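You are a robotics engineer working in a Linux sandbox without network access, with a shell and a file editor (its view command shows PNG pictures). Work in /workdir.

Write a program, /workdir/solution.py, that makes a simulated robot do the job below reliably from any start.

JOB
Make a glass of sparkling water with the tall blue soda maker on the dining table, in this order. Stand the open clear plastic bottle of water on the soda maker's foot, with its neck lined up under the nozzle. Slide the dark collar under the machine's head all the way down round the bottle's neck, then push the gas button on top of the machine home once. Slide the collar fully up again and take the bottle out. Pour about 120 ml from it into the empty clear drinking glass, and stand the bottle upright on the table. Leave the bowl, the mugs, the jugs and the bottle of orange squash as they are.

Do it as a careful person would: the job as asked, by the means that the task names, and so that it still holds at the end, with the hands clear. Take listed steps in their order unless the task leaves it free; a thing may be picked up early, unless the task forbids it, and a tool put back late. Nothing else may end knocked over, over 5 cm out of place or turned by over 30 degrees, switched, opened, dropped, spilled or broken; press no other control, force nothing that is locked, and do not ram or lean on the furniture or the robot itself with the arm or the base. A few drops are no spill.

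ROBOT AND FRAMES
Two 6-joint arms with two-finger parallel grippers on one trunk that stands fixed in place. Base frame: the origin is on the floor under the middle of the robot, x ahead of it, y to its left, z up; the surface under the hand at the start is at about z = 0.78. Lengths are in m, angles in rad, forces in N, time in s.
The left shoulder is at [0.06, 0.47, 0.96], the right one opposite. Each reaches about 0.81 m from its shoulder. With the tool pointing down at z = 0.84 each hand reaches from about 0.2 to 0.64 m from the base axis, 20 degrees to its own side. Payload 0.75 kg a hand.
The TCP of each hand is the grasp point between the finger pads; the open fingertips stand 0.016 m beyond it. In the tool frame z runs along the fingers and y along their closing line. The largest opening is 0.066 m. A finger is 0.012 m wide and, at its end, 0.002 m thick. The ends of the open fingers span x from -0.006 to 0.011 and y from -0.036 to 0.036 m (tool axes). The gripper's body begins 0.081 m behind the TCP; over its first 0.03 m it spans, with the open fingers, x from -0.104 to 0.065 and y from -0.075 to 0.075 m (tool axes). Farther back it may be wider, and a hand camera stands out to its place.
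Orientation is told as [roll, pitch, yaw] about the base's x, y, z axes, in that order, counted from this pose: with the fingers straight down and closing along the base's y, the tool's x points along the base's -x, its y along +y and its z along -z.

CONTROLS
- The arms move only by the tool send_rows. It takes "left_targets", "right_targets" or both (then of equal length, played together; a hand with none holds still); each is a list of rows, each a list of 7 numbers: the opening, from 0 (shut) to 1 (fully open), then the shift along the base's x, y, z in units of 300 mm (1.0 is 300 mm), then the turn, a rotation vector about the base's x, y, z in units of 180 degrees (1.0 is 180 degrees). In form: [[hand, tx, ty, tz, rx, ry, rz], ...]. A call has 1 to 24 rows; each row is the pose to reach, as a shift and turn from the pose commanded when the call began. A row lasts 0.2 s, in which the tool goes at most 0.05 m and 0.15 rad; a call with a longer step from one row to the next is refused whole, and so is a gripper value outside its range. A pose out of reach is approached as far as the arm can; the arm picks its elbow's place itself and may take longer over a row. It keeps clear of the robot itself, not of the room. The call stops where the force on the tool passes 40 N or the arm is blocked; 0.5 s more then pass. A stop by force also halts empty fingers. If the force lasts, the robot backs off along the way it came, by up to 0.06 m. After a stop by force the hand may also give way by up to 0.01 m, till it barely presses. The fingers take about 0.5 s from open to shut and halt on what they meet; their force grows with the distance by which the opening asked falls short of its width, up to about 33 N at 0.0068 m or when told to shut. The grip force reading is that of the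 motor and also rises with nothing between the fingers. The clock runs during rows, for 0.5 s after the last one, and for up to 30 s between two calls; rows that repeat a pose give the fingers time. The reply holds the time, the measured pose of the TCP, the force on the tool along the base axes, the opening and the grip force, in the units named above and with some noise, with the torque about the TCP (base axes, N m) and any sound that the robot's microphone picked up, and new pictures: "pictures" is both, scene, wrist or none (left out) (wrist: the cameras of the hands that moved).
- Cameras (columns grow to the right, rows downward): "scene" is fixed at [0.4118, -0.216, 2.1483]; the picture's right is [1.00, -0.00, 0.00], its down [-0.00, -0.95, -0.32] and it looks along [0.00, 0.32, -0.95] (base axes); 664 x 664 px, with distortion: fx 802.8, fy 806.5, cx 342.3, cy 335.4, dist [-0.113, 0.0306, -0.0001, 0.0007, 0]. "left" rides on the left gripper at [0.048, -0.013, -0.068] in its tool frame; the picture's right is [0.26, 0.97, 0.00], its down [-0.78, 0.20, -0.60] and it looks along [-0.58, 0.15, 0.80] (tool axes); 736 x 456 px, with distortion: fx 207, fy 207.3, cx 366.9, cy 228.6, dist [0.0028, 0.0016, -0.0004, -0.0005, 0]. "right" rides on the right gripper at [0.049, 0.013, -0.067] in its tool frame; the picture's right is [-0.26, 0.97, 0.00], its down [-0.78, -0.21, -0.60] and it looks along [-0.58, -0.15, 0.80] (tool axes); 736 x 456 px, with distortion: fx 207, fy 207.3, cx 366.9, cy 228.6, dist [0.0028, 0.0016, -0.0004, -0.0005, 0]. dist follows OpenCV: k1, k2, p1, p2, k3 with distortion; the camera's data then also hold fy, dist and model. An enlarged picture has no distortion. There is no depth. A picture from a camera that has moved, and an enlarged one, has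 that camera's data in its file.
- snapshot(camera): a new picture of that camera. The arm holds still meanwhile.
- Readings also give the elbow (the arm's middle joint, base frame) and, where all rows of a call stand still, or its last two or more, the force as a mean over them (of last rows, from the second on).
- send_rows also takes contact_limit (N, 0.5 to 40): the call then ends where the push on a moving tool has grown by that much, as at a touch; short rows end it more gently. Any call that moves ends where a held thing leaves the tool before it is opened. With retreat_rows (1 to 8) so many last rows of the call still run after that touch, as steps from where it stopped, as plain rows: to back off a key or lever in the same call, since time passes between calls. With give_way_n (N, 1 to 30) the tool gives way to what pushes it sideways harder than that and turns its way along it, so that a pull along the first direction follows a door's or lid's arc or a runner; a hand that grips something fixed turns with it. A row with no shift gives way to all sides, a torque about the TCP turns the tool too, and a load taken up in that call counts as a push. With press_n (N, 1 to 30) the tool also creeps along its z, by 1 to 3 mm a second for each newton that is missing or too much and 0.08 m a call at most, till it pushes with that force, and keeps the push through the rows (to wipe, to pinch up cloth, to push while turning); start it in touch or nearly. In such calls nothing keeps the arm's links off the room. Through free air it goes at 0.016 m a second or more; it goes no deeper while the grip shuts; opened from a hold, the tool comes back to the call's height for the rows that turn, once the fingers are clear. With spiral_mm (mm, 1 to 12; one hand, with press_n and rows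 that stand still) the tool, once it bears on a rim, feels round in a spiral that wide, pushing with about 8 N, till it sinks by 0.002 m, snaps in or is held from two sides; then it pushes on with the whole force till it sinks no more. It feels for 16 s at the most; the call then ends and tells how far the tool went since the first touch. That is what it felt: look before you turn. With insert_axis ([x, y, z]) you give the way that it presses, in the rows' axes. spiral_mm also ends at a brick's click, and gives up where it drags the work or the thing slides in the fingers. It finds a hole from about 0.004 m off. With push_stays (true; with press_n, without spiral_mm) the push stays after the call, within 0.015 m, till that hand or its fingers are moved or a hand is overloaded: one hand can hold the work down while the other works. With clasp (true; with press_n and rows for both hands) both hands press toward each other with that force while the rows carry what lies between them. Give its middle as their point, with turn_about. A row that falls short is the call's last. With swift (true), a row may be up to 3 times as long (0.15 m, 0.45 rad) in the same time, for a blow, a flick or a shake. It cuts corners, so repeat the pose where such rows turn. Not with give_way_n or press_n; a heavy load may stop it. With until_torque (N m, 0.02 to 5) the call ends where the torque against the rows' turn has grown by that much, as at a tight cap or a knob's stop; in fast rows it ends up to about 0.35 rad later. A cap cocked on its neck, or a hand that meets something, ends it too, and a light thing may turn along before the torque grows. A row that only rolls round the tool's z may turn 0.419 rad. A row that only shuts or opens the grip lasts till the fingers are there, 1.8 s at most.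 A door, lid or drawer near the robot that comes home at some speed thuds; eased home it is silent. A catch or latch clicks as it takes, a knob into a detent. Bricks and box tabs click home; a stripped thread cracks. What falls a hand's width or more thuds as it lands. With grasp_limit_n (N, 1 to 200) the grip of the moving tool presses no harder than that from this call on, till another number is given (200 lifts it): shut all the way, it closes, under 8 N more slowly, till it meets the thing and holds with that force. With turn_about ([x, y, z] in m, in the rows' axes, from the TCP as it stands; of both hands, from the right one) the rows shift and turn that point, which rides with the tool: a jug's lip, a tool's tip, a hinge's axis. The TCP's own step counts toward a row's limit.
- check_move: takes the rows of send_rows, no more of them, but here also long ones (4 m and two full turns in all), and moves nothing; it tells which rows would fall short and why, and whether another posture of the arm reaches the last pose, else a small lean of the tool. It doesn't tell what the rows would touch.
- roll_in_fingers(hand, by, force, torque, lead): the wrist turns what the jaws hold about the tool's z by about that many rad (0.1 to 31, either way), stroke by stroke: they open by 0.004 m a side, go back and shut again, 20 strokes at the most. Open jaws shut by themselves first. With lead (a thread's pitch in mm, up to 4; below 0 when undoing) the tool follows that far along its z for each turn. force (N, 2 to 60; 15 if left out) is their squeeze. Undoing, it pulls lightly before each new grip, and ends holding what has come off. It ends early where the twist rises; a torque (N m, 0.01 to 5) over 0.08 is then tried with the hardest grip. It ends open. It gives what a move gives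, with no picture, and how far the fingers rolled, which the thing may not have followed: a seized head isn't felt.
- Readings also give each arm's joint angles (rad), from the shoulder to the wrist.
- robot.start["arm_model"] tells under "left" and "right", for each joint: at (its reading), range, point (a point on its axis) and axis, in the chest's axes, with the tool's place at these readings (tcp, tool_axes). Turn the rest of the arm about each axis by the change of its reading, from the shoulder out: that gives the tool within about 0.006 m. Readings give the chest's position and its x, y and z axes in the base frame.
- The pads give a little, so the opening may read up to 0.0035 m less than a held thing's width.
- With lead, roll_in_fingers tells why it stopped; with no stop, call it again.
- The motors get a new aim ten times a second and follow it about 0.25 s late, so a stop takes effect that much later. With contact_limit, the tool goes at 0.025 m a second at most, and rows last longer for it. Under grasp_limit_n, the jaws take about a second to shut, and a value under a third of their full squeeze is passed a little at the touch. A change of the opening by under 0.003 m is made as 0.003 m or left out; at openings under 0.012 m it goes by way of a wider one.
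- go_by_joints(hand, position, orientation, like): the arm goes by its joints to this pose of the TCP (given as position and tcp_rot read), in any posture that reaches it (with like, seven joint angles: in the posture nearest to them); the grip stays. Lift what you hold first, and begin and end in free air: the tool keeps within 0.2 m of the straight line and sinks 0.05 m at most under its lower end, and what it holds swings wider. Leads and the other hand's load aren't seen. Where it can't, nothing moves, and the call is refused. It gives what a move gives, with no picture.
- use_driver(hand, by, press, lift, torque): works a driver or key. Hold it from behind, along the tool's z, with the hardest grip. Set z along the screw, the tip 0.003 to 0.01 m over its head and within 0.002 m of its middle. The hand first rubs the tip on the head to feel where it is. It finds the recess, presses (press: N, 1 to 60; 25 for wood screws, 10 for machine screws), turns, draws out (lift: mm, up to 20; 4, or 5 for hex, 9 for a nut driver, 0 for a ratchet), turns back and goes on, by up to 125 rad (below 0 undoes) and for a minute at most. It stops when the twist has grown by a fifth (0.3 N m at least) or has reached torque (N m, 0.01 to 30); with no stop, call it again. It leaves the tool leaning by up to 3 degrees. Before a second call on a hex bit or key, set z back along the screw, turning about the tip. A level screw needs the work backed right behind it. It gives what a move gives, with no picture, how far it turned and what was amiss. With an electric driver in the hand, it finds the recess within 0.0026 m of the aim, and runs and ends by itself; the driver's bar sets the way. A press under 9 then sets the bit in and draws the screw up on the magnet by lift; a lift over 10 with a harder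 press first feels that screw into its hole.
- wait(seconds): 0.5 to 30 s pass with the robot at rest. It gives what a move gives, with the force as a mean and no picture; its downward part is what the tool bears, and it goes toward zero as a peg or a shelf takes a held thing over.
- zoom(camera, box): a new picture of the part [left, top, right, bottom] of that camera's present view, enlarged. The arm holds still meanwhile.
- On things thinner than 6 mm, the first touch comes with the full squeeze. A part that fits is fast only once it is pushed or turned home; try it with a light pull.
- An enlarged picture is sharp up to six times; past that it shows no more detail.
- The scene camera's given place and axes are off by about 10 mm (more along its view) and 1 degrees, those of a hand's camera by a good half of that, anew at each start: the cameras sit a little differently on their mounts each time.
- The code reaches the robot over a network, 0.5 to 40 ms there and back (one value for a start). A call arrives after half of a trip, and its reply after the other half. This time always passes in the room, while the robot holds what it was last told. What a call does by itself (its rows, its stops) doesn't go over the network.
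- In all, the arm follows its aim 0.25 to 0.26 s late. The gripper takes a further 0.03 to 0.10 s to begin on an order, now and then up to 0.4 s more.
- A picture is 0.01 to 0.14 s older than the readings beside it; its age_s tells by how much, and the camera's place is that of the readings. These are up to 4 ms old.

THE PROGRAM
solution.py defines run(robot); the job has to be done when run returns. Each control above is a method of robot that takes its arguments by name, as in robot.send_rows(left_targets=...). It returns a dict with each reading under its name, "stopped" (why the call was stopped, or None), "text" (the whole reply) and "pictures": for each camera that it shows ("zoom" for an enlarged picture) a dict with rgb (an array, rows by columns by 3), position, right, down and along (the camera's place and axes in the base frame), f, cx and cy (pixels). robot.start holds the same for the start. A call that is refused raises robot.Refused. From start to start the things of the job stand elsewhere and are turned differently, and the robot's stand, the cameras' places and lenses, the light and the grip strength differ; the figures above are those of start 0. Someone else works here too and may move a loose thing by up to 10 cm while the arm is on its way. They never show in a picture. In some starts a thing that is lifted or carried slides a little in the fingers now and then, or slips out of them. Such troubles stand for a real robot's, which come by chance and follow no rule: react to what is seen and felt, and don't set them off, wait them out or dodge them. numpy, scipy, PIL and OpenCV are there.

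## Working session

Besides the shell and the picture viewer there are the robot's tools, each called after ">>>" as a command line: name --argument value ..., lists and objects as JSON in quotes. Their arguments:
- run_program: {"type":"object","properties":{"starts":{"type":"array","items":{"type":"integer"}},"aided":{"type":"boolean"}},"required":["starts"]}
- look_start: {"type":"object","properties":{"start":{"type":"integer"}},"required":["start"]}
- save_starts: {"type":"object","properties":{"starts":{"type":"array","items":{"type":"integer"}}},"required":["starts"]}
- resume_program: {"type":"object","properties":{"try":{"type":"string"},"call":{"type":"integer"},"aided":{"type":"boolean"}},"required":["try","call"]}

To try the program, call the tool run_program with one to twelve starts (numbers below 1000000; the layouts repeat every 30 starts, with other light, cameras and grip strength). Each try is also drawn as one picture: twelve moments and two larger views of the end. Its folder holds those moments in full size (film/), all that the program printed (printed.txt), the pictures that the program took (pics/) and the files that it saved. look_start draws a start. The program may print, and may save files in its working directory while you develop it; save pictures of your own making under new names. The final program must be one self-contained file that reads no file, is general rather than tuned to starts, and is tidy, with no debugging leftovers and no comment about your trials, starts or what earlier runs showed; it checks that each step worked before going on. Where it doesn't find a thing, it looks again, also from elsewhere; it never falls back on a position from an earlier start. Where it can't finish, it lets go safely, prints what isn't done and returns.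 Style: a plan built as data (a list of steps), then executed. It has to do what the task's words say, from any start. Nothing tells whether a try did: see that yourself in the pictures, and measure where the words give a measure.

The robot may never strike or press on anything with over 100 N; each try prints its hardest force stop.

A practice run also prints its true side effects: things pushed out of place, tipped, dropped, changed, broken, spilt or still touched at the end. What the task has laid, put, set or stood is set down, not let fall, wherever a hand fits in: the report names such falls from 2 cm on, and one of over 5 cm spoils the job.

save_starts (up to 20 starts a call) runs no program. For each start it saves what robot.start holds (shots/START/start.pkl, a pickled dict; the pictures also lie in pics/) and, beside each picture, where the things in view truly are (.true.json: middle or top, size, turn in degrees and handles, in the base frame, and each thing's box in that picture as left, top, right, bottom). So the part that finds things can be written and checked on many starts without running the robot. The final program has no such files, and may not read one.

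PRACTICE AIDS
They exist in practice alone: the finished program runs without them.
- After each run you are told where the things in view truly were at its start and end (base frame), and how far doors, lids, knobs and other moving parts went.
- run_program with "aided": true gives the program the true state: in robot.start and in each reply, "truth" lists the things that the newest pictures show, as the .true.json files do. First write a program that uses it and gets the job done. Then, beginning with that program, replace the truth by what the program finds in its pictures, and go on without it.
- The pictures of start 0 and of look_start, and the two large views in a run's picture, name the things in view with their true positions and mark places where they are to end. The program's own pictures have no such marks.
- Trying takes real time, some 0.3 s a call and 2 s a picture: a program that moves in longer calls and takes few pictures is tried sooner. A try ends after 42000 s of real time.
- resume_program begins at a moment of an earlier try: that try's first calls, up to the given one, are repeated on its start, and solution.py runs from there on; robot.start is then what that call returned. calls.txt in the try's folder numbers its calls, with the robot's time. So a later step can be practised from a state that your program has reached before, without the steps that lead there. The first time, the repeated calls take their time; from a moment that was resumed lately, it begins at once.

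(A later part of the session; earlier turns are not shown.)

```bash
cd /workdir; ls; wc -l parts/*; cat build.sh; cat lg.sh seg.sh
```

```text
__pycache__
build.sh
lg.sh
parts
parts_017
parts_025
parts_026
pics
runs
seg.sh
shots
solution.py
start0
tools
view
  336 parts/a_geom.py
  262 parts/b_vision.py
  207 parts/c_arm.py
  105 parts/d_eyes.py
   91 parts/dev0.py
   12 parts/dev_after.py
   93 parts/dev_log.py
    1 parts/dev_pour.py
  375 parts/e_job.py
  154 parts/f_pour.py
  119 parts/test1.py
   40 parts/z_plan.py
 1795 total
#!/bin/sh
cd /workdir/parts
cat a_geom.py b_vision.py c_arm.py d_eyes.py e_job.py f_pour.py z_plan.py "$@" > ../solution.py
python3 -m py_compile ../solution.py
#!/bin/sh
grep -v '^$' /workdir/runs/$1/printed.txt | sed "s/; glass true[^;]*//; s/ bottle true/ B/; s/ op 0.0/ o/" | cut -c1-${2:-170}
#!/bin/sh
# seg.sh run from-regex count [cols]
grep -v '^$' /workdir/runs/$1/printed.txt | sed "s/; glass true[^;]*//; s/ bottle true/ B/; s/ op 0.0/ o/; s/<slide_collar//; s/<reach_neck<pick_up//" | awk "/$2/{f=1} f{print}" | head -$3 | cut -c1-${4:-150}
```

```bash
cd /workdir; cat parts/a_geom.py parts/b_vision.py
```

```text
"""Makes a glass of sparkling water with the soda maker.

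The left arm does the work. The right arm fetches the bottle if it stands far
off, and watches the level in the glass. Models of the fingers, the soda maker,
the bottle and the glass are fitted to edges in the pictures. For each arm, a
Kalman filter holds their places together with the errors of the cameras and of
the arm's readings. PLAN, at the end, lists the steps. Lengths are in m, angles
in rad, volumes in ml.
"""
from collections import namedtuple

import cv2
import numpy as np
from scipy.spatial import ConvexHull
from scipy.spatial.transform import Rotation

UP = np.array([0.0, 0.0, 1.0])
TABLE = 0.78
FINGERS_DOWN = np.diag([-1.0, 1.0, -1.0])
deg = np.radians

# The soda maker: origin on the table under the nozzle, x towards its back.
Box = namedtuple("Box", "low high round")
FOOT = Box((-0.08, -0.065, 0.0), (0.1504, 0.065, 0.015), 0.0072)
COLUMN = Box((0.0643, -0.0532, 0.01), (0.1463, 0.0532, 0.40), 0.0264)
HEAD = Box((-0.0402, -0.0502, 0.353), (0.1457, 0.0502, 0.452), 0.0177)
TAB = Box((-0.064, -0.0175, 0.339), (-0.027, 0.0175, 0.344), 0.002)
TAB_GRIP = np.array([-0.062, 0.0, 0.3415])
COLLAR_RADIUS, COLLAR_FOOT, COLLAR_TRAVEL = 0.0295, 0.328, 0.095
NOZZLE_RADIUS, NOZZLE_TIP = 0.003, 0.2565
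BUTTON, BUTTON_RADIUS = np.array([0.02, 0.0, 0.459]), 0.0177
DISPLAY_HALF_WIDTH, DISPLAY_LOW, DISPLAY_HIGH = 0.0253, 0.3975, 0.414

# Turned shapes, as (radius, height) from the base up. The bottle's origin is
# the point in its neck that the fingers close on.
NECK = 0.213
BOTTLE = ((0.0383, -NECK), (0.0383, 0.150 - NECK), (0.0185, 0.204 - NECK), (0.0181, 0.228 - NECK))
BOTTLE_RING = (0.0384, 0.150 - NECK)
GLASS = ((0.0285, 0.0), (0.035, 0.095))
GLASS_INSIDE = ((0.0266, 0.005), (0.0328, 0.095))

# Edges of a finger in tool axes (y counted outwards from its pad), each with
# the side on which the air lies.
FINGER_EDGES = (
    ((0.0001, -0.0002, 0.0157), (-0.0178, 0.0046, -0.035), (0, -1, 0)),
    ((0.0001, -0.0002, 0.0157), (0.0075, -0.0001, 0.0159), (0, -1, 0)),
    ((0.00996, 0.0022, 0.015), (0.01545, 0.0137, -0.012), (1, 0, 0)),
)
FINGER_HULL = ConvexHull([(-0.001, -0.001, 0.017), (0.009, -0.001, 0.017), (0.011, 0.003, 0.016),
                          (0.022, 0.034, -0.035), (-0.036, 0.005, -0.085), (-0.036, 0.045, -0.085),
                          (0.026, 0.005, -0.085), (0.027, 0.045, -0.085)]).equations
FINGERTIP = np.array([0.0075, 0.0, 0.016])  # the corner that pushes the button
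RAIL = Box((-0.03, -0.1, -0.1), (0.0, 0.1, -0.052), 0.0)
WRIST = Box((-0.06, -0.055, -0.3), (0.075, 0.055, -0.052), 0.0)


class Failed(Exception):
    """A step could not be done."""


# ---------------------------------------------------------------- geometry

def turn(vector):
    return cv2.Rodrigues(np.asarray(vector, float))[0]


def turn_between(a, b):
    """Rotation vector, in base axes, that takes orientation a to b."""
    return Rotation.from_matrix(b @ a.T).as_rotvec()


def unit(v):
    return v / (np.linalg.norm(v, axis=-1, keepdims=True) + 1e-12)


def flat(v):
    """Length over the table."""
    return np.hypot(v[..., 0], v[..., 1])


def gap_to(box, points):
    """Distance over the table from points to a box."""
    return flat(points - np.clip(points, box.low, box.high))


def squared_up(axes):
    u, _, vt = np.linalg.svd(np.array(axes, float).T)
    return u @ vt


def direction(heading):
    return np.array([np.cos(heading), np.sin(heading), 0.0])


def heading_of(v):
    return np.arctan2(v[1], v[0])


def attitude(heading, pitch=0.0, roll=0.0):
    """Tool axes for fingers along a heading, pitched down from level.

    With no roll the camera is underneath and the fingers close sideways.
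    """
    return (turn(heading * UP) @ turn([0, pitch - np.pi / 2, 0])
            @ FINGERS_DOWN @ turn(roll * UP))


class Pose(namedtuple("Pose", "p R")):
    """A place and axes."""

    def __matmul__(self, other):
        return Pose(self.p + self.R @ other.p, self.R @ other.R)

    def inverse(self):
        return Pose(-self.R.T @ self.p, self.R.T)

    def place(self, points):
        return np.asarray(points) @ self.R.T + self.p

    def nudged(self, twist):
        return Pose(self.p + twist[:3], turn(twist[3:]) @ self.R)

    def shifted(self, shift):
        return Pose(self.p + shift, self.R)

    def twist_to(self, other):
        return np.r_[other.p - self.p, turn_between(self.R, other.R)]


def standing(x, y, height=0.0):
    return Pose(np.array([x, y, TABLE + height]), np.eye(3))


def tool_reading(reply, side):
    axes = Rotation.from_euler("xyz", reply[f"{side}_tcp_rot"]).as_matrix()
    return Pose(np.array(reply[f"{side}_position"], float), axes @ FINGERS_DOWN)


# Ways to reach a pose: the joints that move, and the weight of each part of the miss.
Mode = namedtuple("Mode", "joints weights")
FREELY = Mode((1, 1, 1, 1, 1, 1), (1, 1, 1, 0.3, 0.3, 0.3))
IN_PLANE = Mode((1, 1, 1, 0, 1, 1), (1, 1, 1, 0.3, 0.3, 0))  # no forearm roll, any heading
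BY_FOREARM = Mode((1, 0, 1, 0, 1, 0), (1, 1, 1, 0, 0, 0))    # the shoulder rests, any pitch


class Linkage:
    """Kinematics of an arm, over its six moving joints."""

    def __init__(self, start, side):
        self.side, self.outwards, model = side, {"left": 1, "right": -1}[side], start["arm_model"][side]
        chest = Pose(np.array(start["chest position"]), squared_up(start["chest axes"]))
        self.moving = np.flatnonzero(np.ptp(model["range"], axis=1) > 0)
        self.rest = np.array(model["at"])[self.moving]
        self.limits = np.array(model["range"])[self.moving]
        self.points = chest.place(model["point"])[self.moving]
        self.axes = unit(np.array(model["axis"])[self.moving]) @ chest.R.T
        self.tool = chest @ Pose(np.array(model["tcp"]), squared_up(model["tool_axes"]))
        self.shoulder = self.points[1]

    def joints(self, reply):
        return np.array(reply[f"{self.side}_joint angles"])[self.moving]

    def forward(self, q):
        """The tool's pose and its Jacobian."""
        link, points, axes = Pose(np.zeros(3), np.eye(3)), [], []
        for point, axis, angle in zip(self.points, self.axes, q - self.rest):
            points.append(link.place(point))
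            axes.append(link.R @ axis)
            swing = turn(axis * angle)
            link = link @ Pose(point - swing @ point, swing)
        tool = link @ self.tool
        return tool, np.vstack([np.cross(axes, tool.p - points).T, np.transpose(axes)])

    def solve(self, goal, q, mode=FREELY):
        """Joint angles near q for a pose, and how far they miss it."""
        weights = np.array(mode.weights)
        for _ in range(80):
            tool, jacobian = self.forward(q)
            if mode is IN_PLANE:
                veer = heading_of(tool.R[:, 2]) - heading_of(goal.R[:, 2])
                goal = Pose(goal.p, turn(veer * UP) @ goal.R)
            miss, jacobian = tool.twist_to(goal) * weights, jacobian * np.outer(weights, mode.joints)
            if np.linalg.norm(miss) < 1e-4:
                break
            step = jacobian.T @ np.linalg.solve(jacobian @ jacobian.T + 2e-4 * np.eye(6), miss)
            q = np.clip(q + step / max(1.0, np.abs(step).max() / 0.3), *self.limits.T)
        return q, np.linalg.norm(miss)

    def heading_to(self, point):
        return heading_of(point - self.shoulder)

    def reach_to(self, points):
        return flat(points - self.shoulder)


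# ---------------------------------------------------------------- outlines

class Outline(namedtuple("Outline", "points along outward kind")):
    """Points on the edges that a thing shows, and what kind of edge each is."""

    def only(self, keep):
        return Outline(*(part[keep] for part in self))


def joined(outlines):
    return Outline(*map(np.concatenate, zip(*outlines)))


def line(a, b, outward, kind, spacing):
    a, b = np.asarray(a, float), np.asarray(b, float)
    n = max(2, int(np.linalg.norm(b - a) / spacing))
    points = a + np.outer((np.arange(n) + 0.5) / n, b - a)
    return Outline(points, np.tile(unit(b - a), (n, 1)),
                   np.tile(np.asarray(outward, float), (n, 1)), np.full(n, kind))


def circle(radius, height, kind, lean=0.0, count=48):
    angles = np.arange(count) * 2 * np.pi / count
    radial = np.c_[np.cos(angles), np.sin(angles), np.zeros(count)]
    return Outline(radius * radial + height * UP, np.cross(UP, radial),
                   radial + lean * UP, np.full(count, kind))


def box_outline(box, eye, kind, spacing):
    low, high = np.add(box.low, box.round), np.subtract(box.high, box.round)
    edges = []
    for a, b, c in ((0, 1, 2), (1, 2, 0), (2, 0, 1)):
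        for side_b, side_c in ((-1, -1), (-1, 1), (1, -1), (1, 1)):
            start = low.copy()
            start[b], start[c] = (high if side_b > 0 else low)[b], (high if side_c > 0 else low)[c]
            end = start.copy()
            end[a] = high[a]
            sight = (eye - start)[[b, c]]
            spread = np.arccos(min(1.0, box.round / np.linalg.norm(sight)))
            for angle in heading_of(sight) + spread * np.array([-1, 1]):
                normal = np.zeros(3)
                normal[b], normal[c] = np.cos(angle), np.sin(angle)
                if normal[b] * side_b >= 0 and normal[c] * side_c >= 0:
                    bulge = box.round * normal
                    edges.append(line(start + bulge, end + bulge, normal, kind, spacing))
    return joined(edges)


def flank_outline(profile, eye, kind, spacing):
    """The straight side edges of a turned shape."""
    edges = [circle(0, 0, kind).only(slice(0))]
    for (r0, z0), (r1, z1) in zip(profile, profile[1:]):
        reach = (r0 + (r1 - r0) / (z1 - z0) * (eye[2] - z0)) / np.hypot(eye[0], eye[1])
        if abs(reach) < 1:
            for side in (-1, 1):
                radial = direction(heading_of(eye) + side * np.arccos(reach))
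                edges.append(line(r0 * radial + z0 * UP, r1 * radial + z1 * UP, radial, kind, spacing))
    return joined(edges)


def turned_outline(profile, eye, kind, spacing):
    """Side edges, and the arcs where a face seen meets a face turned away."""
    edges = [flank_outline(profile, eye, kind, spacing)]
    corners = np.array([(0, profile[0][1]), *profile, (0, profile[-1][1])])
    runs = unit(np.diff(corners, axis=0))
    for (radius, height), below, above in zip(profile, runs, runs[1:]):
        if below[0] * above[1] - below[1] * above[0] > 0:
            lean = -(below[0] + above[0]) / (below[1] + above[1])
            arc = circle(radius, height, kind, lean, int(2 * np.pi * radius / spacing))
            sight = eye - arc.points
            out, up = (sight[:, :2] * arc.outward[:, :2]).sum(1), sight[:, 2]
            edges.append(arc.only((out * below[1] - up * below[0]) * (out * above[1] - up * above[0]) < 0))
    return joined(edges)


def crosses(planes, points, eye, reach=1.0):
    """Whether the sight lines meet a convex body, up to reach times the points' distance."""
    start, rate = planes[:, :3] @ eye + planes[:, 3], (points - eye) @ planes[:, :3].T + 1e-12
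    enter = np.where(rate < 0, -start / rate, 0).max(1)
    leave = np.where(rate > 0, -start / rate, reach).min(1)
    return np.maximum(enter, 0) < np.minimum(leave, reach)


def box_planes(box):
    margin = 0.25 * box.round
    return np.r_[np.c_[-np.eye(3), np.add(box.low, margin)], np.c_[np.eye(3), np.subtract(margin, box.high)]]


def behind_fingers(points, eye, opening):
    """Whether the gripper hides these points; all is given in tool axes."""
    pad = np.array([0, opening / 2, 0])
    hidden = [crosses(FINGER_HULL, points * mirror - pad, eye * mirror - pad) for mirror in ((1, 1, 1), (1, -1, 1))]
    return np.any(hidden, axis=0) | crosses(box_planes(RAIL), points, eye)


def machine_outline(eye):
    body, edges = (FOOT, COLUMN, HEAD), []
    for box in body:
        edge = box_outline(box, eye, "blue", 0.006)
        covered = [crosses(box_planes(other), edge.points, eye, 9.0) for other in body if other is not box]
        edges.append(edge.only(~np.any(covered, axis=0)))
    if eye[2] > BUTTON[2] + 0.05:
        rim = circle(BUTTON_RADIUS, 0.0, "pale", count=24)
        rim = rim._replace(points=rim.points + BUTTON)
        edges.append(rim.only(rim.outward @ (eye - BUTTON) < 0))
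    if (HEAD.low[0] - eye[0]) > 0.3 * np.linalg.norm(eye - (HEAD.low[0], 0, DISPLAY_LOW)):
        x, y = HEAD.low[0], DISPLAY_HALF_WIDTH
        for side, z in ((-1, DISPLAY_LOW), (1, DISPLAY_HIGH)):
            edges.append(line((x, -y, z), (x, y, z), side * UP, "pale", 0.005))
            edges.append(line((x, side * y, DISPLAY_LOW), (x, side * y, DISPLAY_HIGH), (0, side, 0), "pale", 0.005))
    return joined(edges)


def collar_outline(eye):
    nozzle = ((NOZZLE_RADIUS, NOZZLE_TIP), (NOZZLE_RADIUS, COLLAR_FOOT - 0.02))
    tab = box_outline(TAB, eye, "dark", 0.002)
    return joined([tab.only(tab.points[:, 0] < -COLLAR_RADIUS - 0.003),
                   flank_outline(nozzle, eye, "any", 0.005)])


def bottle_outline(eye):
    """From the side, glancing light makes the bottle's wall seem thinner than from above."""
    swell = (0.0011 * (eye[2] > 0.5), 0)
    return joined([turned_outline(np.add(BOTTLE, swell), eye, "clear", 0.004),
                   circle(*np.add(BOTTLE_RING, swell), "ring")])


def glass_outline(eye):
    """From above the glass shows its rim; from the side, its mirroring floor."""
    rim = circle(GLASS[-1][0] - 0.0012, GLASS[-1][1], "rim", count=96)
    floor = circle(*GLASS_INSIDE[0], "faint")
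    return joined([flank_outline(GLASS, eye, "faint", 0.004), rim if eye[2] > 0.6 * flat(eye) else floor])


def fingers_outline(opening):
    edges = []
    for side in (-1, 1):
        mirror, pad = np.array([1, side, 1]), np.array([0, side * opening / 2, 0])
        edges += [line(mirror * a + pad, mirror * b + pad, mirror * air, "dark", 0.002)
                  for a, b, air in FINGER_EDGES]
    return joined(edges)


OUTLINES = {"machine": machine_outline, "collar": collar_outline,
            "bottle": bottle_outline, "glass": glass_outline}


# ---------------------------------------------------------------- pictures

def blueness(rgb):
    return np.clip((rgb[..., 2] - rgb[..., 0]) / (rgb[..., 2] + rgb[..., 0] + 20), -0.1, 0.2)


def edge_strength(kind, inner, middle, outer):
    """How much three colours across a place look like an edge; 1 is plain."""
    if kind in ("blue", "pale", "any"):
        contrast = np.linalg.norm(inner - outer, axis=-1) / 25
        bluer = (blueness(inner) - blueness(outer)) / 0.05
        return contrast * np.clip({"blue": bluer, "pale": -bluer, "any": 1}[kind], -1, 1)
    if kind == "dark":
        inner, outer = inner.mean(-1), outer.mean(-1)
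        return (outer - inner) / 25 * np.clip((170 - inner) / 30, 0, 1) * np.clip((outer - 30) / 30, 0, 1)
    if kind == "rim":
        inner, middle, outer = (rgb[..., 0] - rgb[..., 2] for rgb in (inner, middle, outer))
        return (np.minimum(inner, outer) - middle) / 6
    if kind == "ring":
        inner, outer = middle, np.minimum(inner, outer)
    darker = 2 * (outer - inner) / (outer + inner + 30)
    return darker[..., 0] / {"clear": 0.10, "faint": 0.04, "ring": 0.12}[kind]


class View:
    """A picture from the hand's camera or the scene camera, with the arm's readings."""

    def __init__(self, picture, reading, on_hand):
        self.picture, self.reading, self.on_hand = picture, reading, on_hand
        self.told = Pose(np.array(picture["position"], float),
                         squared_up([picture["right"], picture["down"], picture["along"]]))
        self.rgb = np.asarray(picture["rgb"], np.float32)
        self.size = np.array(self.rgb.shape[1::-1])
        self.blurred = {}

    def project(self, seen):
        """Pixels of points that are given in the camera's axes."""
        pic = self.picture
        depth = np.maximum(seen[..., 2], 1e-3)
        x, y = seen[..., 0] / depth, seen[..., 1] / depth
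        if "dist" in pic:
            k1, k2, p1, p2, k3 = pic["dist"]
            r2 = np.minimum(x * x + y * y, 1.5 * ((self.size / 2 / pic["f"]) ** 2).sum())
            bulge = 1 + r2 * (k1 + r2 * (k2 + r2 * k3))
            x, y = (x * bulge + 2 * p1 * x * y + p2 * (r2 + 2 * x * x),
                    y * bulge + 2 * p2 * x * y + p1 * (r2 + 2 * y * y))
        return np.stack([pic["cx"] + pic["f"] * x, pic["cy"] + pic.get("fy", pic["f"]) * y], -1)

    def shows(self, pixels):
        return np.all((pixels > 2) & (pixels < self.size - 3), axis=-1)

    def colours(self, pixels, blur=0.6):
        if blur not in self.blurred:
            self.blurred[blur] = cv2.GaussianBlur(self.rgb, (0, 0), blur)
        grid = np.clip(pixels, -9, 9999).astype(np.float32)
        return cv2.remap(self.blurred[blur], grid, None, cv2.INTER_LINEAR, borderMode=cv2.BORDER_REPLICATE)

    def lay(self, outline, relative):
        """The part of an outline in view, its pixels, outward normals and line widths."""
        seen = relative.place(outline.points)
        keep = (seen[:, 2] > 0.015) & self.shows(self.project(seen))
        keep &= (outline.kind != "ring") | (seen[:, 2] < 0.0015 * self.picture["f"])
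        outline, seen = outline.only(keep), seen[keep]
        pixels = self.project(seen)
        run = self.project(seen + 1e-4 * outline.along @ relative.R.T) - pixels
        away = self.project(seen + 1e-4 * outline.outward @ relative.R.T) - pixels
        normals = unit(run[:, ::-1] * (1, -1))
        normals *= np.where((normals * away).sum(1) < 0, -1, 1)[:, None]
        thin = np.isin(outline.kind, ("ring", "rim"))
        reach = np.where(thin, 1.5 + 0.0012 * self.picture["f"] / seen[:, 2], 1.0)
        return outline, pixels, normals, reach

    def strengths(self, kinds, pixels, normals, reach, blur=0.6):
        """Edge strengths for each outline point (rows) at its trial pixels (columns)."""
        tap = (normals * np.maximum(reach, 1.5 * blur)[:, None])[:, None]
        found = np.zeros(pixels.shape[:2])
        for kind in np.unique(kinds):
            rows = kinds == kind
            found[rows] = edge_strength(kind, *(self.colours(pixels[rows] + side * tap[rows], blur)
                                                for side in (-1, 0, 1)))
        return found * self.shows(pixels)

    def support(self, kinds, pixels, normals, reach, blur):
        """How well an outline is borne out at each trial place. Glass makes no strong edges."""
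        found = self.strengths(kinds, pixels, normals, reach, blur)
        opaque = np.isin(kinds, ("faint", "rim"))[:, None] & (np.abs(found) > 7)
        return np.where(opaque, -0.5, np.clip(found, -0.5, 1)).mean(0)

    def nearest_edges(self, kinds, pixels, normals, reach, window):
        """Distance of each point's edge along its normal, and its strength."""
        steps = np.arange(-window - 0.5, window + 0.6, 0.5)
        found = self.strengths(kinds, pixels[:, None] + normals[:, None] * steps[:, None], normals, reach)
        before, peak, after = found[:, :-2], found[:, 1:-1], found[:, 2:]
        steps = steps[1:-1]
        merit = np.clip(peak, 0, 1.5) * ((peak >= before) & (peak > after))
        best = np.arange(len(found)), (merit * np.exp(-0.7 * (steps / window) ** 2)).argmax(1)
        bend = np.minimum(before[best] - 2 * peak[best] + after[best], -1e-6)
        offset = steps[best[1]] + np.clip(0.25 * (before[best] - after[best]) / bend, -0.25, 0.25)
        return offset, np.minimum(merit[best], 1)


Reading = namedtuple("Reading", "tool joints rest opening")


# ---------------------------------------------------------------- the filter

class Belief:
    """Where everything is, as six corrections to each of a few frames."""

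    FRAMES = ("scene", "mount", "joints", "machine", "collar", "bottle", "glass")

    def __init__(self, links):
        self.links = links
        self.slot = {name: np.arange(6) + 6 * i for i, name in enumerate(self.FRAMES)}
        self.x = np.zeros(6 * len(self.FRAMES))
        self.P = np.eye(len(self.x))
        self.home, self.parent = {}, {}
        origin = Pose(np.zeros(3), np.eye(3))
        self.put("scene", origin, [0.012] * 3 + [0.015] * 3)
        self.put("mount", origin, [0.005] * 3 + [0.006] * 3)
        self.put("joints", origin, [0.03] * 6)
        self.put("collar", origin, [1e-4] * 6, "machine")

    def put(self, name, pose, doubt, parent=None):
        """Starts a frame afresh; its parent is the room, the hand or the machine."""
        slot = self.slot[name]
        self.home[name], self.parent[name] = pose, parent
        self.x[slot] = self.P[slot] = self.P[:, slot] = 0
        self.P[slot, slot] = np.square(doubt)

    def stand(self, name, pose, doubt):
        self.put(name, pose, [doubt, doubt, 3e-4, 1e-3, 1e-3, 0.1 if name == "machine" else 1e-3])

    def loosen(self, name, doubt):
        self.P[self.slot[name], self.slot[name]] += np.square(doubt)

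    def saved(self):
        return self.x.copy(), self.P.copy(), dict(self.home), dict(self.parent)

    def restore(self, saved):
        self.x, self.P, self.home, self.parent = (part.copy() for part in saved)

    def local(self, name, x=None):
        return self.home[name].nudged((self.x if x is None else x)[self.slot[name]])

    def pose(self, name, reading=None, x=None):
        x = self.x if x is None else x
        if name in ("hand", "fingers"):
            return self.links.forward(reading.joints + x[self.slot["joints"]])[0] @ reading.rest
        local = self.local(name, x)
        return self.pose(self.parent[name], reading, x) @ local if self.parent[name] else local

    def camera(self, view, x=None):
        x = self.x if x is None else x
        if not view.on_hand:
            return view.told.nudged(x[self.slot["scene"]])
        mount = (view.reading.tool.inverse() @ view.told).nudged(x[self.slot["mount"]])
        return self.pose("hand", view.reading, x) @ mount

    def relative(self, view, name, x=None):
        return self.camera(view, x).inverse() @ self.pose(name, view.reading, x)

    def lay(self, view, name, x=None):
        relative = self.relative(view, name, x)
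        if name == "fingers":
            return view.lay(fingers_outline(view.reading.opening), relative)
        return view.lay(self.unhidden(view, OUTLINES[name](relative.inverse().p), relative), relative)

    def unhidden(self, view, outline, relative):
        """The part of an outline that neither the hand nor the machine's head covers."""
        seen, camera = relative.place(outline.points), self.camera(view)
        lens = self.pose("hand", view.reading).inverse() @ camera
        hidden = behind_fingers(lens.place(seen), lens.p, view.reading.opening)
        if not view.on_hand:
            hidden |= crosses(box_planes(WRIST), lens.place(seen), lens.p)
            if "machine" in self.home:
                lens = self.pose("machine").inverse() @ camera
                hidden |= crosses(box_planes(HEAD), lens.place(seen), lens.p) & (outline.kind != "blue") & (outline.kind != "pale")
        return outline.only(~hidden)

    def slopes(self, view, name, points, x):
        """How the pixels of a thing's points move with each state."""
        frames = {"joints", "mount" if view.on_hand else "scene", name, self.parent.get(name)}
        pixels = view.project(self.relative(view, name, x).place(points))
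        slopes = np.zeros((len(points), 2, len(x)))
        for i in np.concatenate([self.slot[frame] for frame in frames & set(self.FRAMES)]):
            moved = x.copy()
            moved[i] += 1e-6
            slopes[..., i] = (view.project(self.relative(view, name, moved).place(points)) - pixels) / 1e-6
        return slopes

    def guesses(self, view, name, scope=1.0):
        """Tries the likeliest ways in which a thing may be off in the picture, near by and farther off."""
        yield self.x
        outline, pixels, normals, reach = self.lay(view, name)
        if len(pixels) < 12:
            return
        root = np.linalg.cholesky(self.P)
        slopes = self.slopes(view, name, outline.points, self.x) @ root
        _, sizes, modes = np.linalg.svd(slopes.reshape(-1, len(root)), full_matrices=False)
        sizes, modes = sizes[:4] / np.sqrt(len(pixels)), modes[:4]
        few, taken = slice(None, None, 1 + len(pixels) // 120), [np.zeros(4)]
        for spread in scope * np.array([1.2, 3, 3]):
            step = 1.5
            while np.prod(2 * (spread * sizes / step).astype(int) + 1) > 15000:
                step *= 1.1
            counts = (spread * sizes / step).astype(int)
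            trials = np.stack(np.meshgrid(*(np.arange(-n, n + 1) * step / size
                                            for n, size in zip(counts, sizes))), -1).reshape(-1, 4)
            trials = trials[np.linalg.norm((trials[:, None] - taken) * sizes, axis=-1).min(1) > 1.4 * step]
            if len(trials):
                moved = pixels[few, None] + np.swapaxes(slopes[few] @ modes.T @ trials.T, 1, 2)
                support = view.support(outline.kind[few], moved, normals[few], reach[few], round(0.6 * step))
                taken.append(trials[(support - 0.004 * (trials ** 2).sum(1)).argmax()])
                yield self.x + root @ modes.T @ taken[-1]

    def fit(self, view, name, x):
        """Fits an outline to edges: the new states, their covariance, and which of its points fit."""
        prior = np.linalg.inv(self.P)
        for window in (7, 5, 3, 2, 2):
            outline, pixels, normals, reach = self.lay(view, name, x)
            offsets, strength = view.nearest_edges(outline.kind, pixels, normals, reach, window)
            rows = np.einsum("nij,ni->nj", self.slopes(view, name, outline.points, x), normals)
            step, trust = np.zeros(len(x)), strength * (strength > 0.25)
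            for scale in window * np.array([1.0, 0.5, 0.3, 0.3]):
                weights = trust / (1 + ((offsets - rows @ step) / scale) ** 2) / 1.5 ** 2
                information = prior + rows.T @ (rows * weights[:, None])
                step = np.linalg.solve(information, rows.T @ (weights * offsets) + prior @ (self.x - x))
            x = x + step
        covariance = np.linalg.inv(information)
        return x, (covariance + covariance.T) / 2, (strength > 0.4) & (np.abs(offsets) < 1.3)

    def observe(self, view, name, needed, fewest=20, scope=1.0):
        """Takes in what a picture tells of a thing, if the needed share of its outline is there."""
        fits = [self.fit(view, name, x) for x in self.guesses(view, name, scope)]
        shares = [fitting.sum() / max(len(fitting), fewest) for _, _, fitting in fits]
        if max(shares) >= needed:
            self.x, self.P, _ = fits[np.argmax(shares)]
        return max(shares)

    def sweep(self, view, name, low, high, height=0.0, step=0.002, blur=0.6):
        """Tries a thing all over a part of the table: (support, pose), best first."""
        camera, found = self.camera(view).inverse(), []
        tiles = np.ceil(np.subtract(high, low) / 0.06).astype(int)
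        size = np.subtract(high, low) / tiles
        shifts = np.stack(np.meshgrid(*(np.arange(-s / 2, s / 2, step) for s in size), [0.0]), -1).reshape(-1, 3)
        for tile in np.ndindex(*tiles):
            pose = standing(*(low + (np.array(tile) + 0.5) * size), height)
            relative = camera @ pose
            whole = OUTLINES[name](relative.inverse().p).only(slice(None, None, 2))
            outline, _, normals, reach = view.lay(self.unhidden(view, whole, relative), relative)
            if len(reach) >= 0.3 * len(whole.kind):
                pixels = view.project(relative.place(outline.points)[:, None] + shifts @ camera.R.T)
                support = view.support(outline.kind, pixels, normals, reach, blur)
                found.append((support.max(), pose.shifted(shifts[support.argmax()])))
        return sorted(found, key=lambda entry: -entry[0])
```

```bash
cd /workdir; cat parts/c_arm.py parts/d_eyes.py
```

```text
# ---------------------------------------------------------------- the arm

class Arm:
    """Moves a hand to true poses, allowing for sag, friction and the readings' errors.

    A joint trails its aim by one lag when it turns down and by another when it
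    turns up. Both follow from its lever on the hand; the rest is learnt on the way.
    """

    BIAS = np.array([0, 0.0265, 0, 0, 0, 0])
    SAG = np.array([0, 0.0745, 0.010, 0.038, 0.038, 0])         # per m of lever
    BOTTLE_SAG = np.array([0, 0.022, 0.013, 0.012, 0.012, 0])   # per m of lever
    FRICTION = np.array([0.003, 0.001, 0.0075, 0.003, 0.0045, 0.003])
    DRAG = np.array([0, 0.035, 0, 0, 0, 0])                     # friction per m of lever

    def __init__(self, robot, links, belief):
        self.robot, self.links, self.belief, self.side = robot, links, belief, links.side
        self.grip, self.clicks, self.strained, self.reading = 1.0, 0, False, None
        self.note(robot.start)
        self.aim, self.trim = self.reading.joints, np.zeros((2, 6))

    def note(self, reply):
        tool, joints = tool_reading(reply, self.side), self.links.joints(reply)
        if self.reading is not None:
            moved = np.abs(joints - self.reading.joints).max()
            self.belief.loosen("joints", min(0.001 + 0.03 * moved, 0.015))
            self.clicks += "click" in reply["text"]
        rest = self.links.forward(joints)[0].inverse() @ tool
        self.reply, self.reading = reply, Reading(tool, joints, rest, reply[f"{self.side}_opening"])

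    @property
    def pose(self):
        return self.belief.pose("hand", self.reading)

    @property
    def joints(self):
        return self.reading.joints + self.belief.x[self.belief.slot["joints"]]

    @property
    def holding(self):
        return self.belief.parent.get("bottle") == "hand"

    @property
    def force(self):
        """The size of the upright force on the hand."""
        return abs(self.reply[f"{self.side}_ft_force"][2])

    def solve(self, goal, q, mode=IN_PLANE):
        q, miss = self.links.solve(goal @ self.reading.rest.inverse(), q, mode)
        if miss > 0.003:
            raise Failed("a place is out of reach")
        return q

    # ---- lags

    def lags(self, q):
        """How far the aim leads each joint as it turns down, and as it turns up."""
        lever = self.links.forward(q)[1][2]
        middle = self.BIAS + (self.SAG + self.holding * self.BOTTLE_SAG) * lever
        return middle + np.outer((-1, 1), self.FRICTION + self.DRAG * np.abs(lever)) + self.trim

    def learn(self, fell=False, rose=False):
        """A joint that has just turned shows one of its lags; any other stands between the two."""
        low, high = self.lags(self.reading.joints)
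        lag = self.aim - self.reading.joints
        fell, rose = fell | (lag < low), rose | (lag > high)
        self.trim = self.trim + [fell * (lag - low), rose * (lag - high)]
        widened = self.trim[1] - self.trim[0]
        excess = widened - np.clip(widened, -self.FRICTION - 0.005 * (self.DRAG > 0), 0.008)
        self.trim = self.trim + [excess * rose, -excess * ~rose]

    # ---- commands

    def send(self, aim, reply):
        self.note(reply)
        self.aim = aim
        if reply["stopped"] or "out of reach" in reply["text"]:
            self.aim, self.trim = self.reading.joints, np.zeros((2, 6))
            raise Failed(reply["stopped"] or "a place is out of reach")

    def play(self, aims):
        """Sends one row for each set of joint angles."""
        for first in range(0, len(aims), 20):
            batch, origin = aims[first:first + 20], self.links.forward(self.aim)[0]
            twists = [origin.twist_to(self.links.forward(q)[0]) for q in batch]
            rows = [[self.grip, *map(float, np.r_[t[:3] / 0.3, t[3:] / np.pi])] for t in twists]
            self.send(batch[-1], self.robot.send_rows(**{f"{self.side}_targets": rows}))

    def paced(self, path, pace):
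        """Points along a path, up to pace apart, easing in and out."""
        poses = [self.links.forward(q)[0] for q in path]
        twists = np.array([a.twist_to(b) for a, b in zip(poses, poses[1:])])
        cost = np.maximum(np.linalg.norm(twists[:, :3], axis=1), np.linalg.norm(twists[:, 3:], axis=1) / 3.3)
        cost = np.r_[0, np.cumsum(cost + 1e-9)]
        steps = np.arange(int(cost[-1] / pace) + 2)
        speeds = np.minimum(1, 0.5 * (1 + np.minimum(steps, steps[::-1])))
        marks = np.cumsum(speeds) / speeds.sum() * cost[-1]
        return np.column_stack([np.interp(marks, cost, joint) for joint in np.transpose(path)])

    def travel(self, path, pace, free=True):
        """Follows a path of true joint angles; a joint's slack is taken up before it turns."""
        before = self.reading.joints
        path = np.array(path) + (before - self.joints)
        low, high = self.lags(before)
        slack, aims = (self.aim - before - low) / (high - low), [self.aim]
        slack, self.strained = np.clip(slack, *((0.3, 0.7) if self.strained else (0, 1))), False
        for here, there in zip(path, path[1:]):
            slack = np.where(there - here > 0.0007, np.maximum(slack, 0.92), slack)
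            slack = np.where(there - here < -0.0007, np.minimum(slack, 0.08), slack)
            aims += [q + (self.lags(q) * [1 - slack, slack]).sum(0) for q in (here, there)]
        self.play(self.paced(aims, pace))
        if free:
            moved, last = self.reading.joints - before, path[-1] - path[-2]
            self.learn((moved < -0.004) & (last < 0), (moved > 0.004) & (last > 0))

    def swing(self, q):
        """Takes the empty hand to a posture, joint by joint."""
        aim = q + self.lags(q).mean(0) - self.trim.mean(0) + self.reading.joints - self.joints
        goal, like = self.links.forward(aim)[0] @ self.reading.rest, np.zeros(7)
        like[self.links.moving] = aim
        angles = Rotation.from_matrix(goal.R @ FINGERS_DOWN).as_euler("xyz")
        self.send(aim, self.robot.go_by_joints(hand=self.side, position=goal.p.tolist(),
                                               orientation=angles.tolist(), like=like.tolist()))
        self.trim, self.strained = np.zeros((2, 6)), False
        self.learn()

    def move(self, goal, pace=0.025, mode=IN_PLANE, free=True):
        """Goes straight to a pose."""
        start, path = self.pose, [self.joints]
        twist = start.twist_to(goal)
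        count = 1 + int(max(np.linalg.norm(twist[:3]) / 0.02, np.linalg.norm(twist[3:]) / 0.08))
        for part in np.arange(1, count + 1) / count:
            path.append(self.solve(start.nudged(part * twist), path[-1], mode))
        self.travel(path, pace, free)

    def settle(self, goal, within=0.001, tries=5):
        """Takes out what sag and friction leave of the way to a pose."""
        for _ in range(tries):
            miss = self.pose.twist_to(self.links.forward(self.solve(goal, self.joints))[0] @ self.reading.rest)
            if np.linalg.norm(miss[:3]) < within and np.linalg.norm(miss[3:]) < 8 * within:
                break
            self.move(goal, 0.015)

    def glide(self, goal, stride=0.025):
        """Goes straight to a pose in short strides, each of which corrects the last."""
        start = self.pose
        twist = start.twist_to(goal)
        count = 1 + int(np.linalg.norm(twist[:3]) / stride)
        for part in np.arange(1, count + 1) / count:
            self.move(start.nudged(part * twist), 0.015)

    def nudge(self, twist, pace, mode):
        """Moves the aim on from where it is, wherever the hand may have got to."""
        goal = self.links.forward(self.aim)[0].nudged(twist)
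        self.play(self.paced([self.aim, self.links.solve(goal, self.aim, mode)[0]], pace))

    def push(self, shift, mode=IN_PLANE):
        """Presses on by a shift; tells whether the hand followed."""
        if not self.strained:
            self.move(self.pose.shifted(0.002 * unit(shift)), 0.01, free=False)
        before, self.strained = self.pose.p, True
        self.nudge(np.r_[shift, 0, 0, 0], 0.006, mode)
        return (self.pose.p - before) @ shift > 0.3 * shift @ shift

    def set_grip(self, grip):
        """Stops pressing, if the arm does, and then moves the fingers."""
        if self.strained:
            self.travel([self.joints] * 2, 0.015, free=False)
        if grip != self.grip:
            self.grip = grip
            self.play([self.aim] * 4)

    def wait(self, seconds):
        self.note(self.robot.wait(seconds=seconds))

    # ---- poses

    def level(self, point, pitch=0.0, roll=0.0):
        """The hand at a point, with the fingers pointing away from the shoulder."""
        return Pose(np.array(point, float), attitude(self.links.heading_to(point), pitch, roll))

    def short_of(self, pose, distance):
        """A pose drawn back towards the shoulder, as far as the arm can fold."""
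        room = self.links.reach_to(pose.p) - 0.31
        return pose.shifted(-np.clip(room, 0, distance) * direction(heading_of(pose.R[:, 2])))

    def rise(self, heading=None, pitch=deg(4)):
        """Folds the arm, with the hand above the bottle and clear of the soda maker."""
        heading = self.links.heading_to(self.pose.p) if heading is None else heading
        point = self.links.shoulder + 0.34 * direction(heading) + (0.16 + 0.05 * pitch) * UP
        folded = np.array([-self.links.outwards * heading, -0.3, 2.5, 0, pitch - 0.7, 0])
        self.swing(self.solve(self.level(point, pitch), folded))

    def park(self):
        """Takes the hand out of the other arm's way and out of the scene camera's."""
        self.rise()
        self.rise(self.links.outwards * deg(30))

    def go(self, goal):
        """Takes the empty hand to a pose; where it has to swing or tip, it rises first."""
        heading = self.links.heading_to(goal.p)
        if abs(heading - self.links.heading_to(self.pose.p)) > deg(10) or self.pose.R[2, 2] < -0.3:
            self.rise()
            self.rise(heading)
        self.move(goal)


# ---------------------------------------------------------------- looking

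class Eyes:
    """Finds things from above, and refines their places with the hand's camera."""

    LOOKOUTS = deg([-55, -15, 30])  # headings, outwards

    def __init__(self, robot, arm, belief):
        self.robot, self.arm, self.belief = robot, arm, belief
        self.latest = {camera: View(robot.start["pictures"][camera], arm.reading, camera != "scene")
                       for camera in ("scene", arm.side)}

    def view(self, camera):
        picture = self.robot.snapshot(camera=camera)["pictures"][camera]
        self.latest[camera] = View(picture, self.arm.reading, camera != "scene")
        return self.latest[camera]

    def close_up(self, camera, point, width=0.38):
        """An enlarged picture round a point. The camera has not moved since its last picture."""
        whole = self.latest[camera]
        seen = self.belief.camera(whole).inverse().place(point)
        half = min(whole.picture["f"] * width / 2 / max(seen[2], 0.1), whole.size.min() / 2)
        centre = np.clip(whole.project(seen), half, whole.size - half)
        box = np.r_[centre - half, centre + half].round().astype(int).tolist()
        return View(self.robot.zoom(camera=camera, box=box)["pictures"]["zoom"], self.arm.reading, whole.on_hand)

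    def look(self, name="machine", needed=0.33):
        """Refines the soda maker and a thing from the hand; tells whether that thing is there."""
        view = self.view(self.arm.side)
        if name != "machine":
            self.belief.observe(view, "machine", 0.33)
        return self.belief.observe(view, name, needed) >= needed

    def confirm(self, name, needed=0.33):
        if not self.look(name, needed):
            raise Failed(f"the {name} is not where it was seen")

    def resting(self, name, point):
        """The pose of the bottle or glass if it stands at a point, on the table or on the foot."""
        on_foot = gap_to(FOOT, self.belief.pose("machine").inverse().place(point)) == 0
        return standing(*point[:2], on_foot * FOOT.high[2] + (name == "bottle") * NECK)

    def vacant(self, name, point):
        """Whether the bottle or glass can stand at a point: within reach, and with nothing else there."""
        belief, other = self.belief, "glass" if name == "bottle" else "bottle"
        return (self.arm.links.reach_to(point) < 0.95
                and gap_to(COLUMN, belief.pose("machine").inverse().place(point)) > 0.03
                and (other not in belief.home or flat(belief.pose(other, self.arm.reading).p - point) > 0.06))

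    def locate(self, name, near=None, camera="scene"):
        """Searches a hand's breadth round a point, or round where the thing was last seen."""
        belief = self.belief
        near = self.resting(name, belief.pose(name).p if near is None else near).p
        view = self.close_up(camera, np.r_[near[:2], (TABLE + near[2]) / 2])
        found = belief.sweep(view, name, near[:2] - 0.115, near[:2] + 0.115, near[2] - TABLE, 0.0015, 1.5)
        best = before = belief.saved()
        most = 0.62 if view.on_hand else 0.52
        for pose in [pose for _, pose in found if self.vacant(name, pose.p)][:3]:
            belief.restore(before)
            belief.stand(name, self.resting(name, pose.p), 0.02)
            share = belief.observe(view, name, most, fewest=120, scope=0.1)
            if share >= most:
                belief.loosen(name, [0.003, 0.003, 0, 0, 0, 0])
                best, most = belief.saved(), share
        belief.restore(best)
        return best is not before

    def views(self):
        """Pictures to search in: as things stand, then with the empty hand at other places."""
        yield "scene", self.view("scene")
        for heading in [] if self.arm.holding else self.LOOKOUTS:
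            self.arm.rise()
            self.arm.rise(self.arm.links.outwards * heading, deg(70))
            for camera in ("scene", self.arm.side):
                yield camera, self.view(camera)

    def find_machine(self):
        for camera, view in self.views():
            for _, pose in self.belief.sweep(view, "machine", (0.42, -0.3), (0.8, 0.6), 0.0, 0.01, 3)[:2]:
                before = self.belief.saved()
                self.belief.stand("machine", pose, 0.03)
                if self.belief.observe(view, "machine", 0.5) >= 0.5:
                    self.belief.loosen("machine", [0.005, 0.005, 0, 0, 0, 0.02])
                    return
                self.belief.restore(before)
        raise Failed("the soda maker is not to be seen")

    def recheck_machine(self):
        view = self.close_up("scene", self.belief.pose("machine").place((0.04, 0, 0.25)), 0.5)
        if self.belief.observe(view, "machine", 0.5) < 0.5:
            self.find_machine()

    def find(self, name):
        """Searches round where the thing was last seen, then all the table in front of and beside the soda maker."""
        if name in self.belief.home and self.locate(name):
            return
        tiles = [(x, y, 0) for x in (-0.155, 0.045) for y in (0, -0.2, 0.2, -0.4, 0.4)]
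        for camera, view in self.views():
            if view.on_hand:
                self.belief.observe(view, "machine", 0.4)
            if any(self.locate(name, tile, camera) for tile in self.belief.pose("machine").p + tiles):
                return
        raise Failed(f"the {name} is not to be seen")
```

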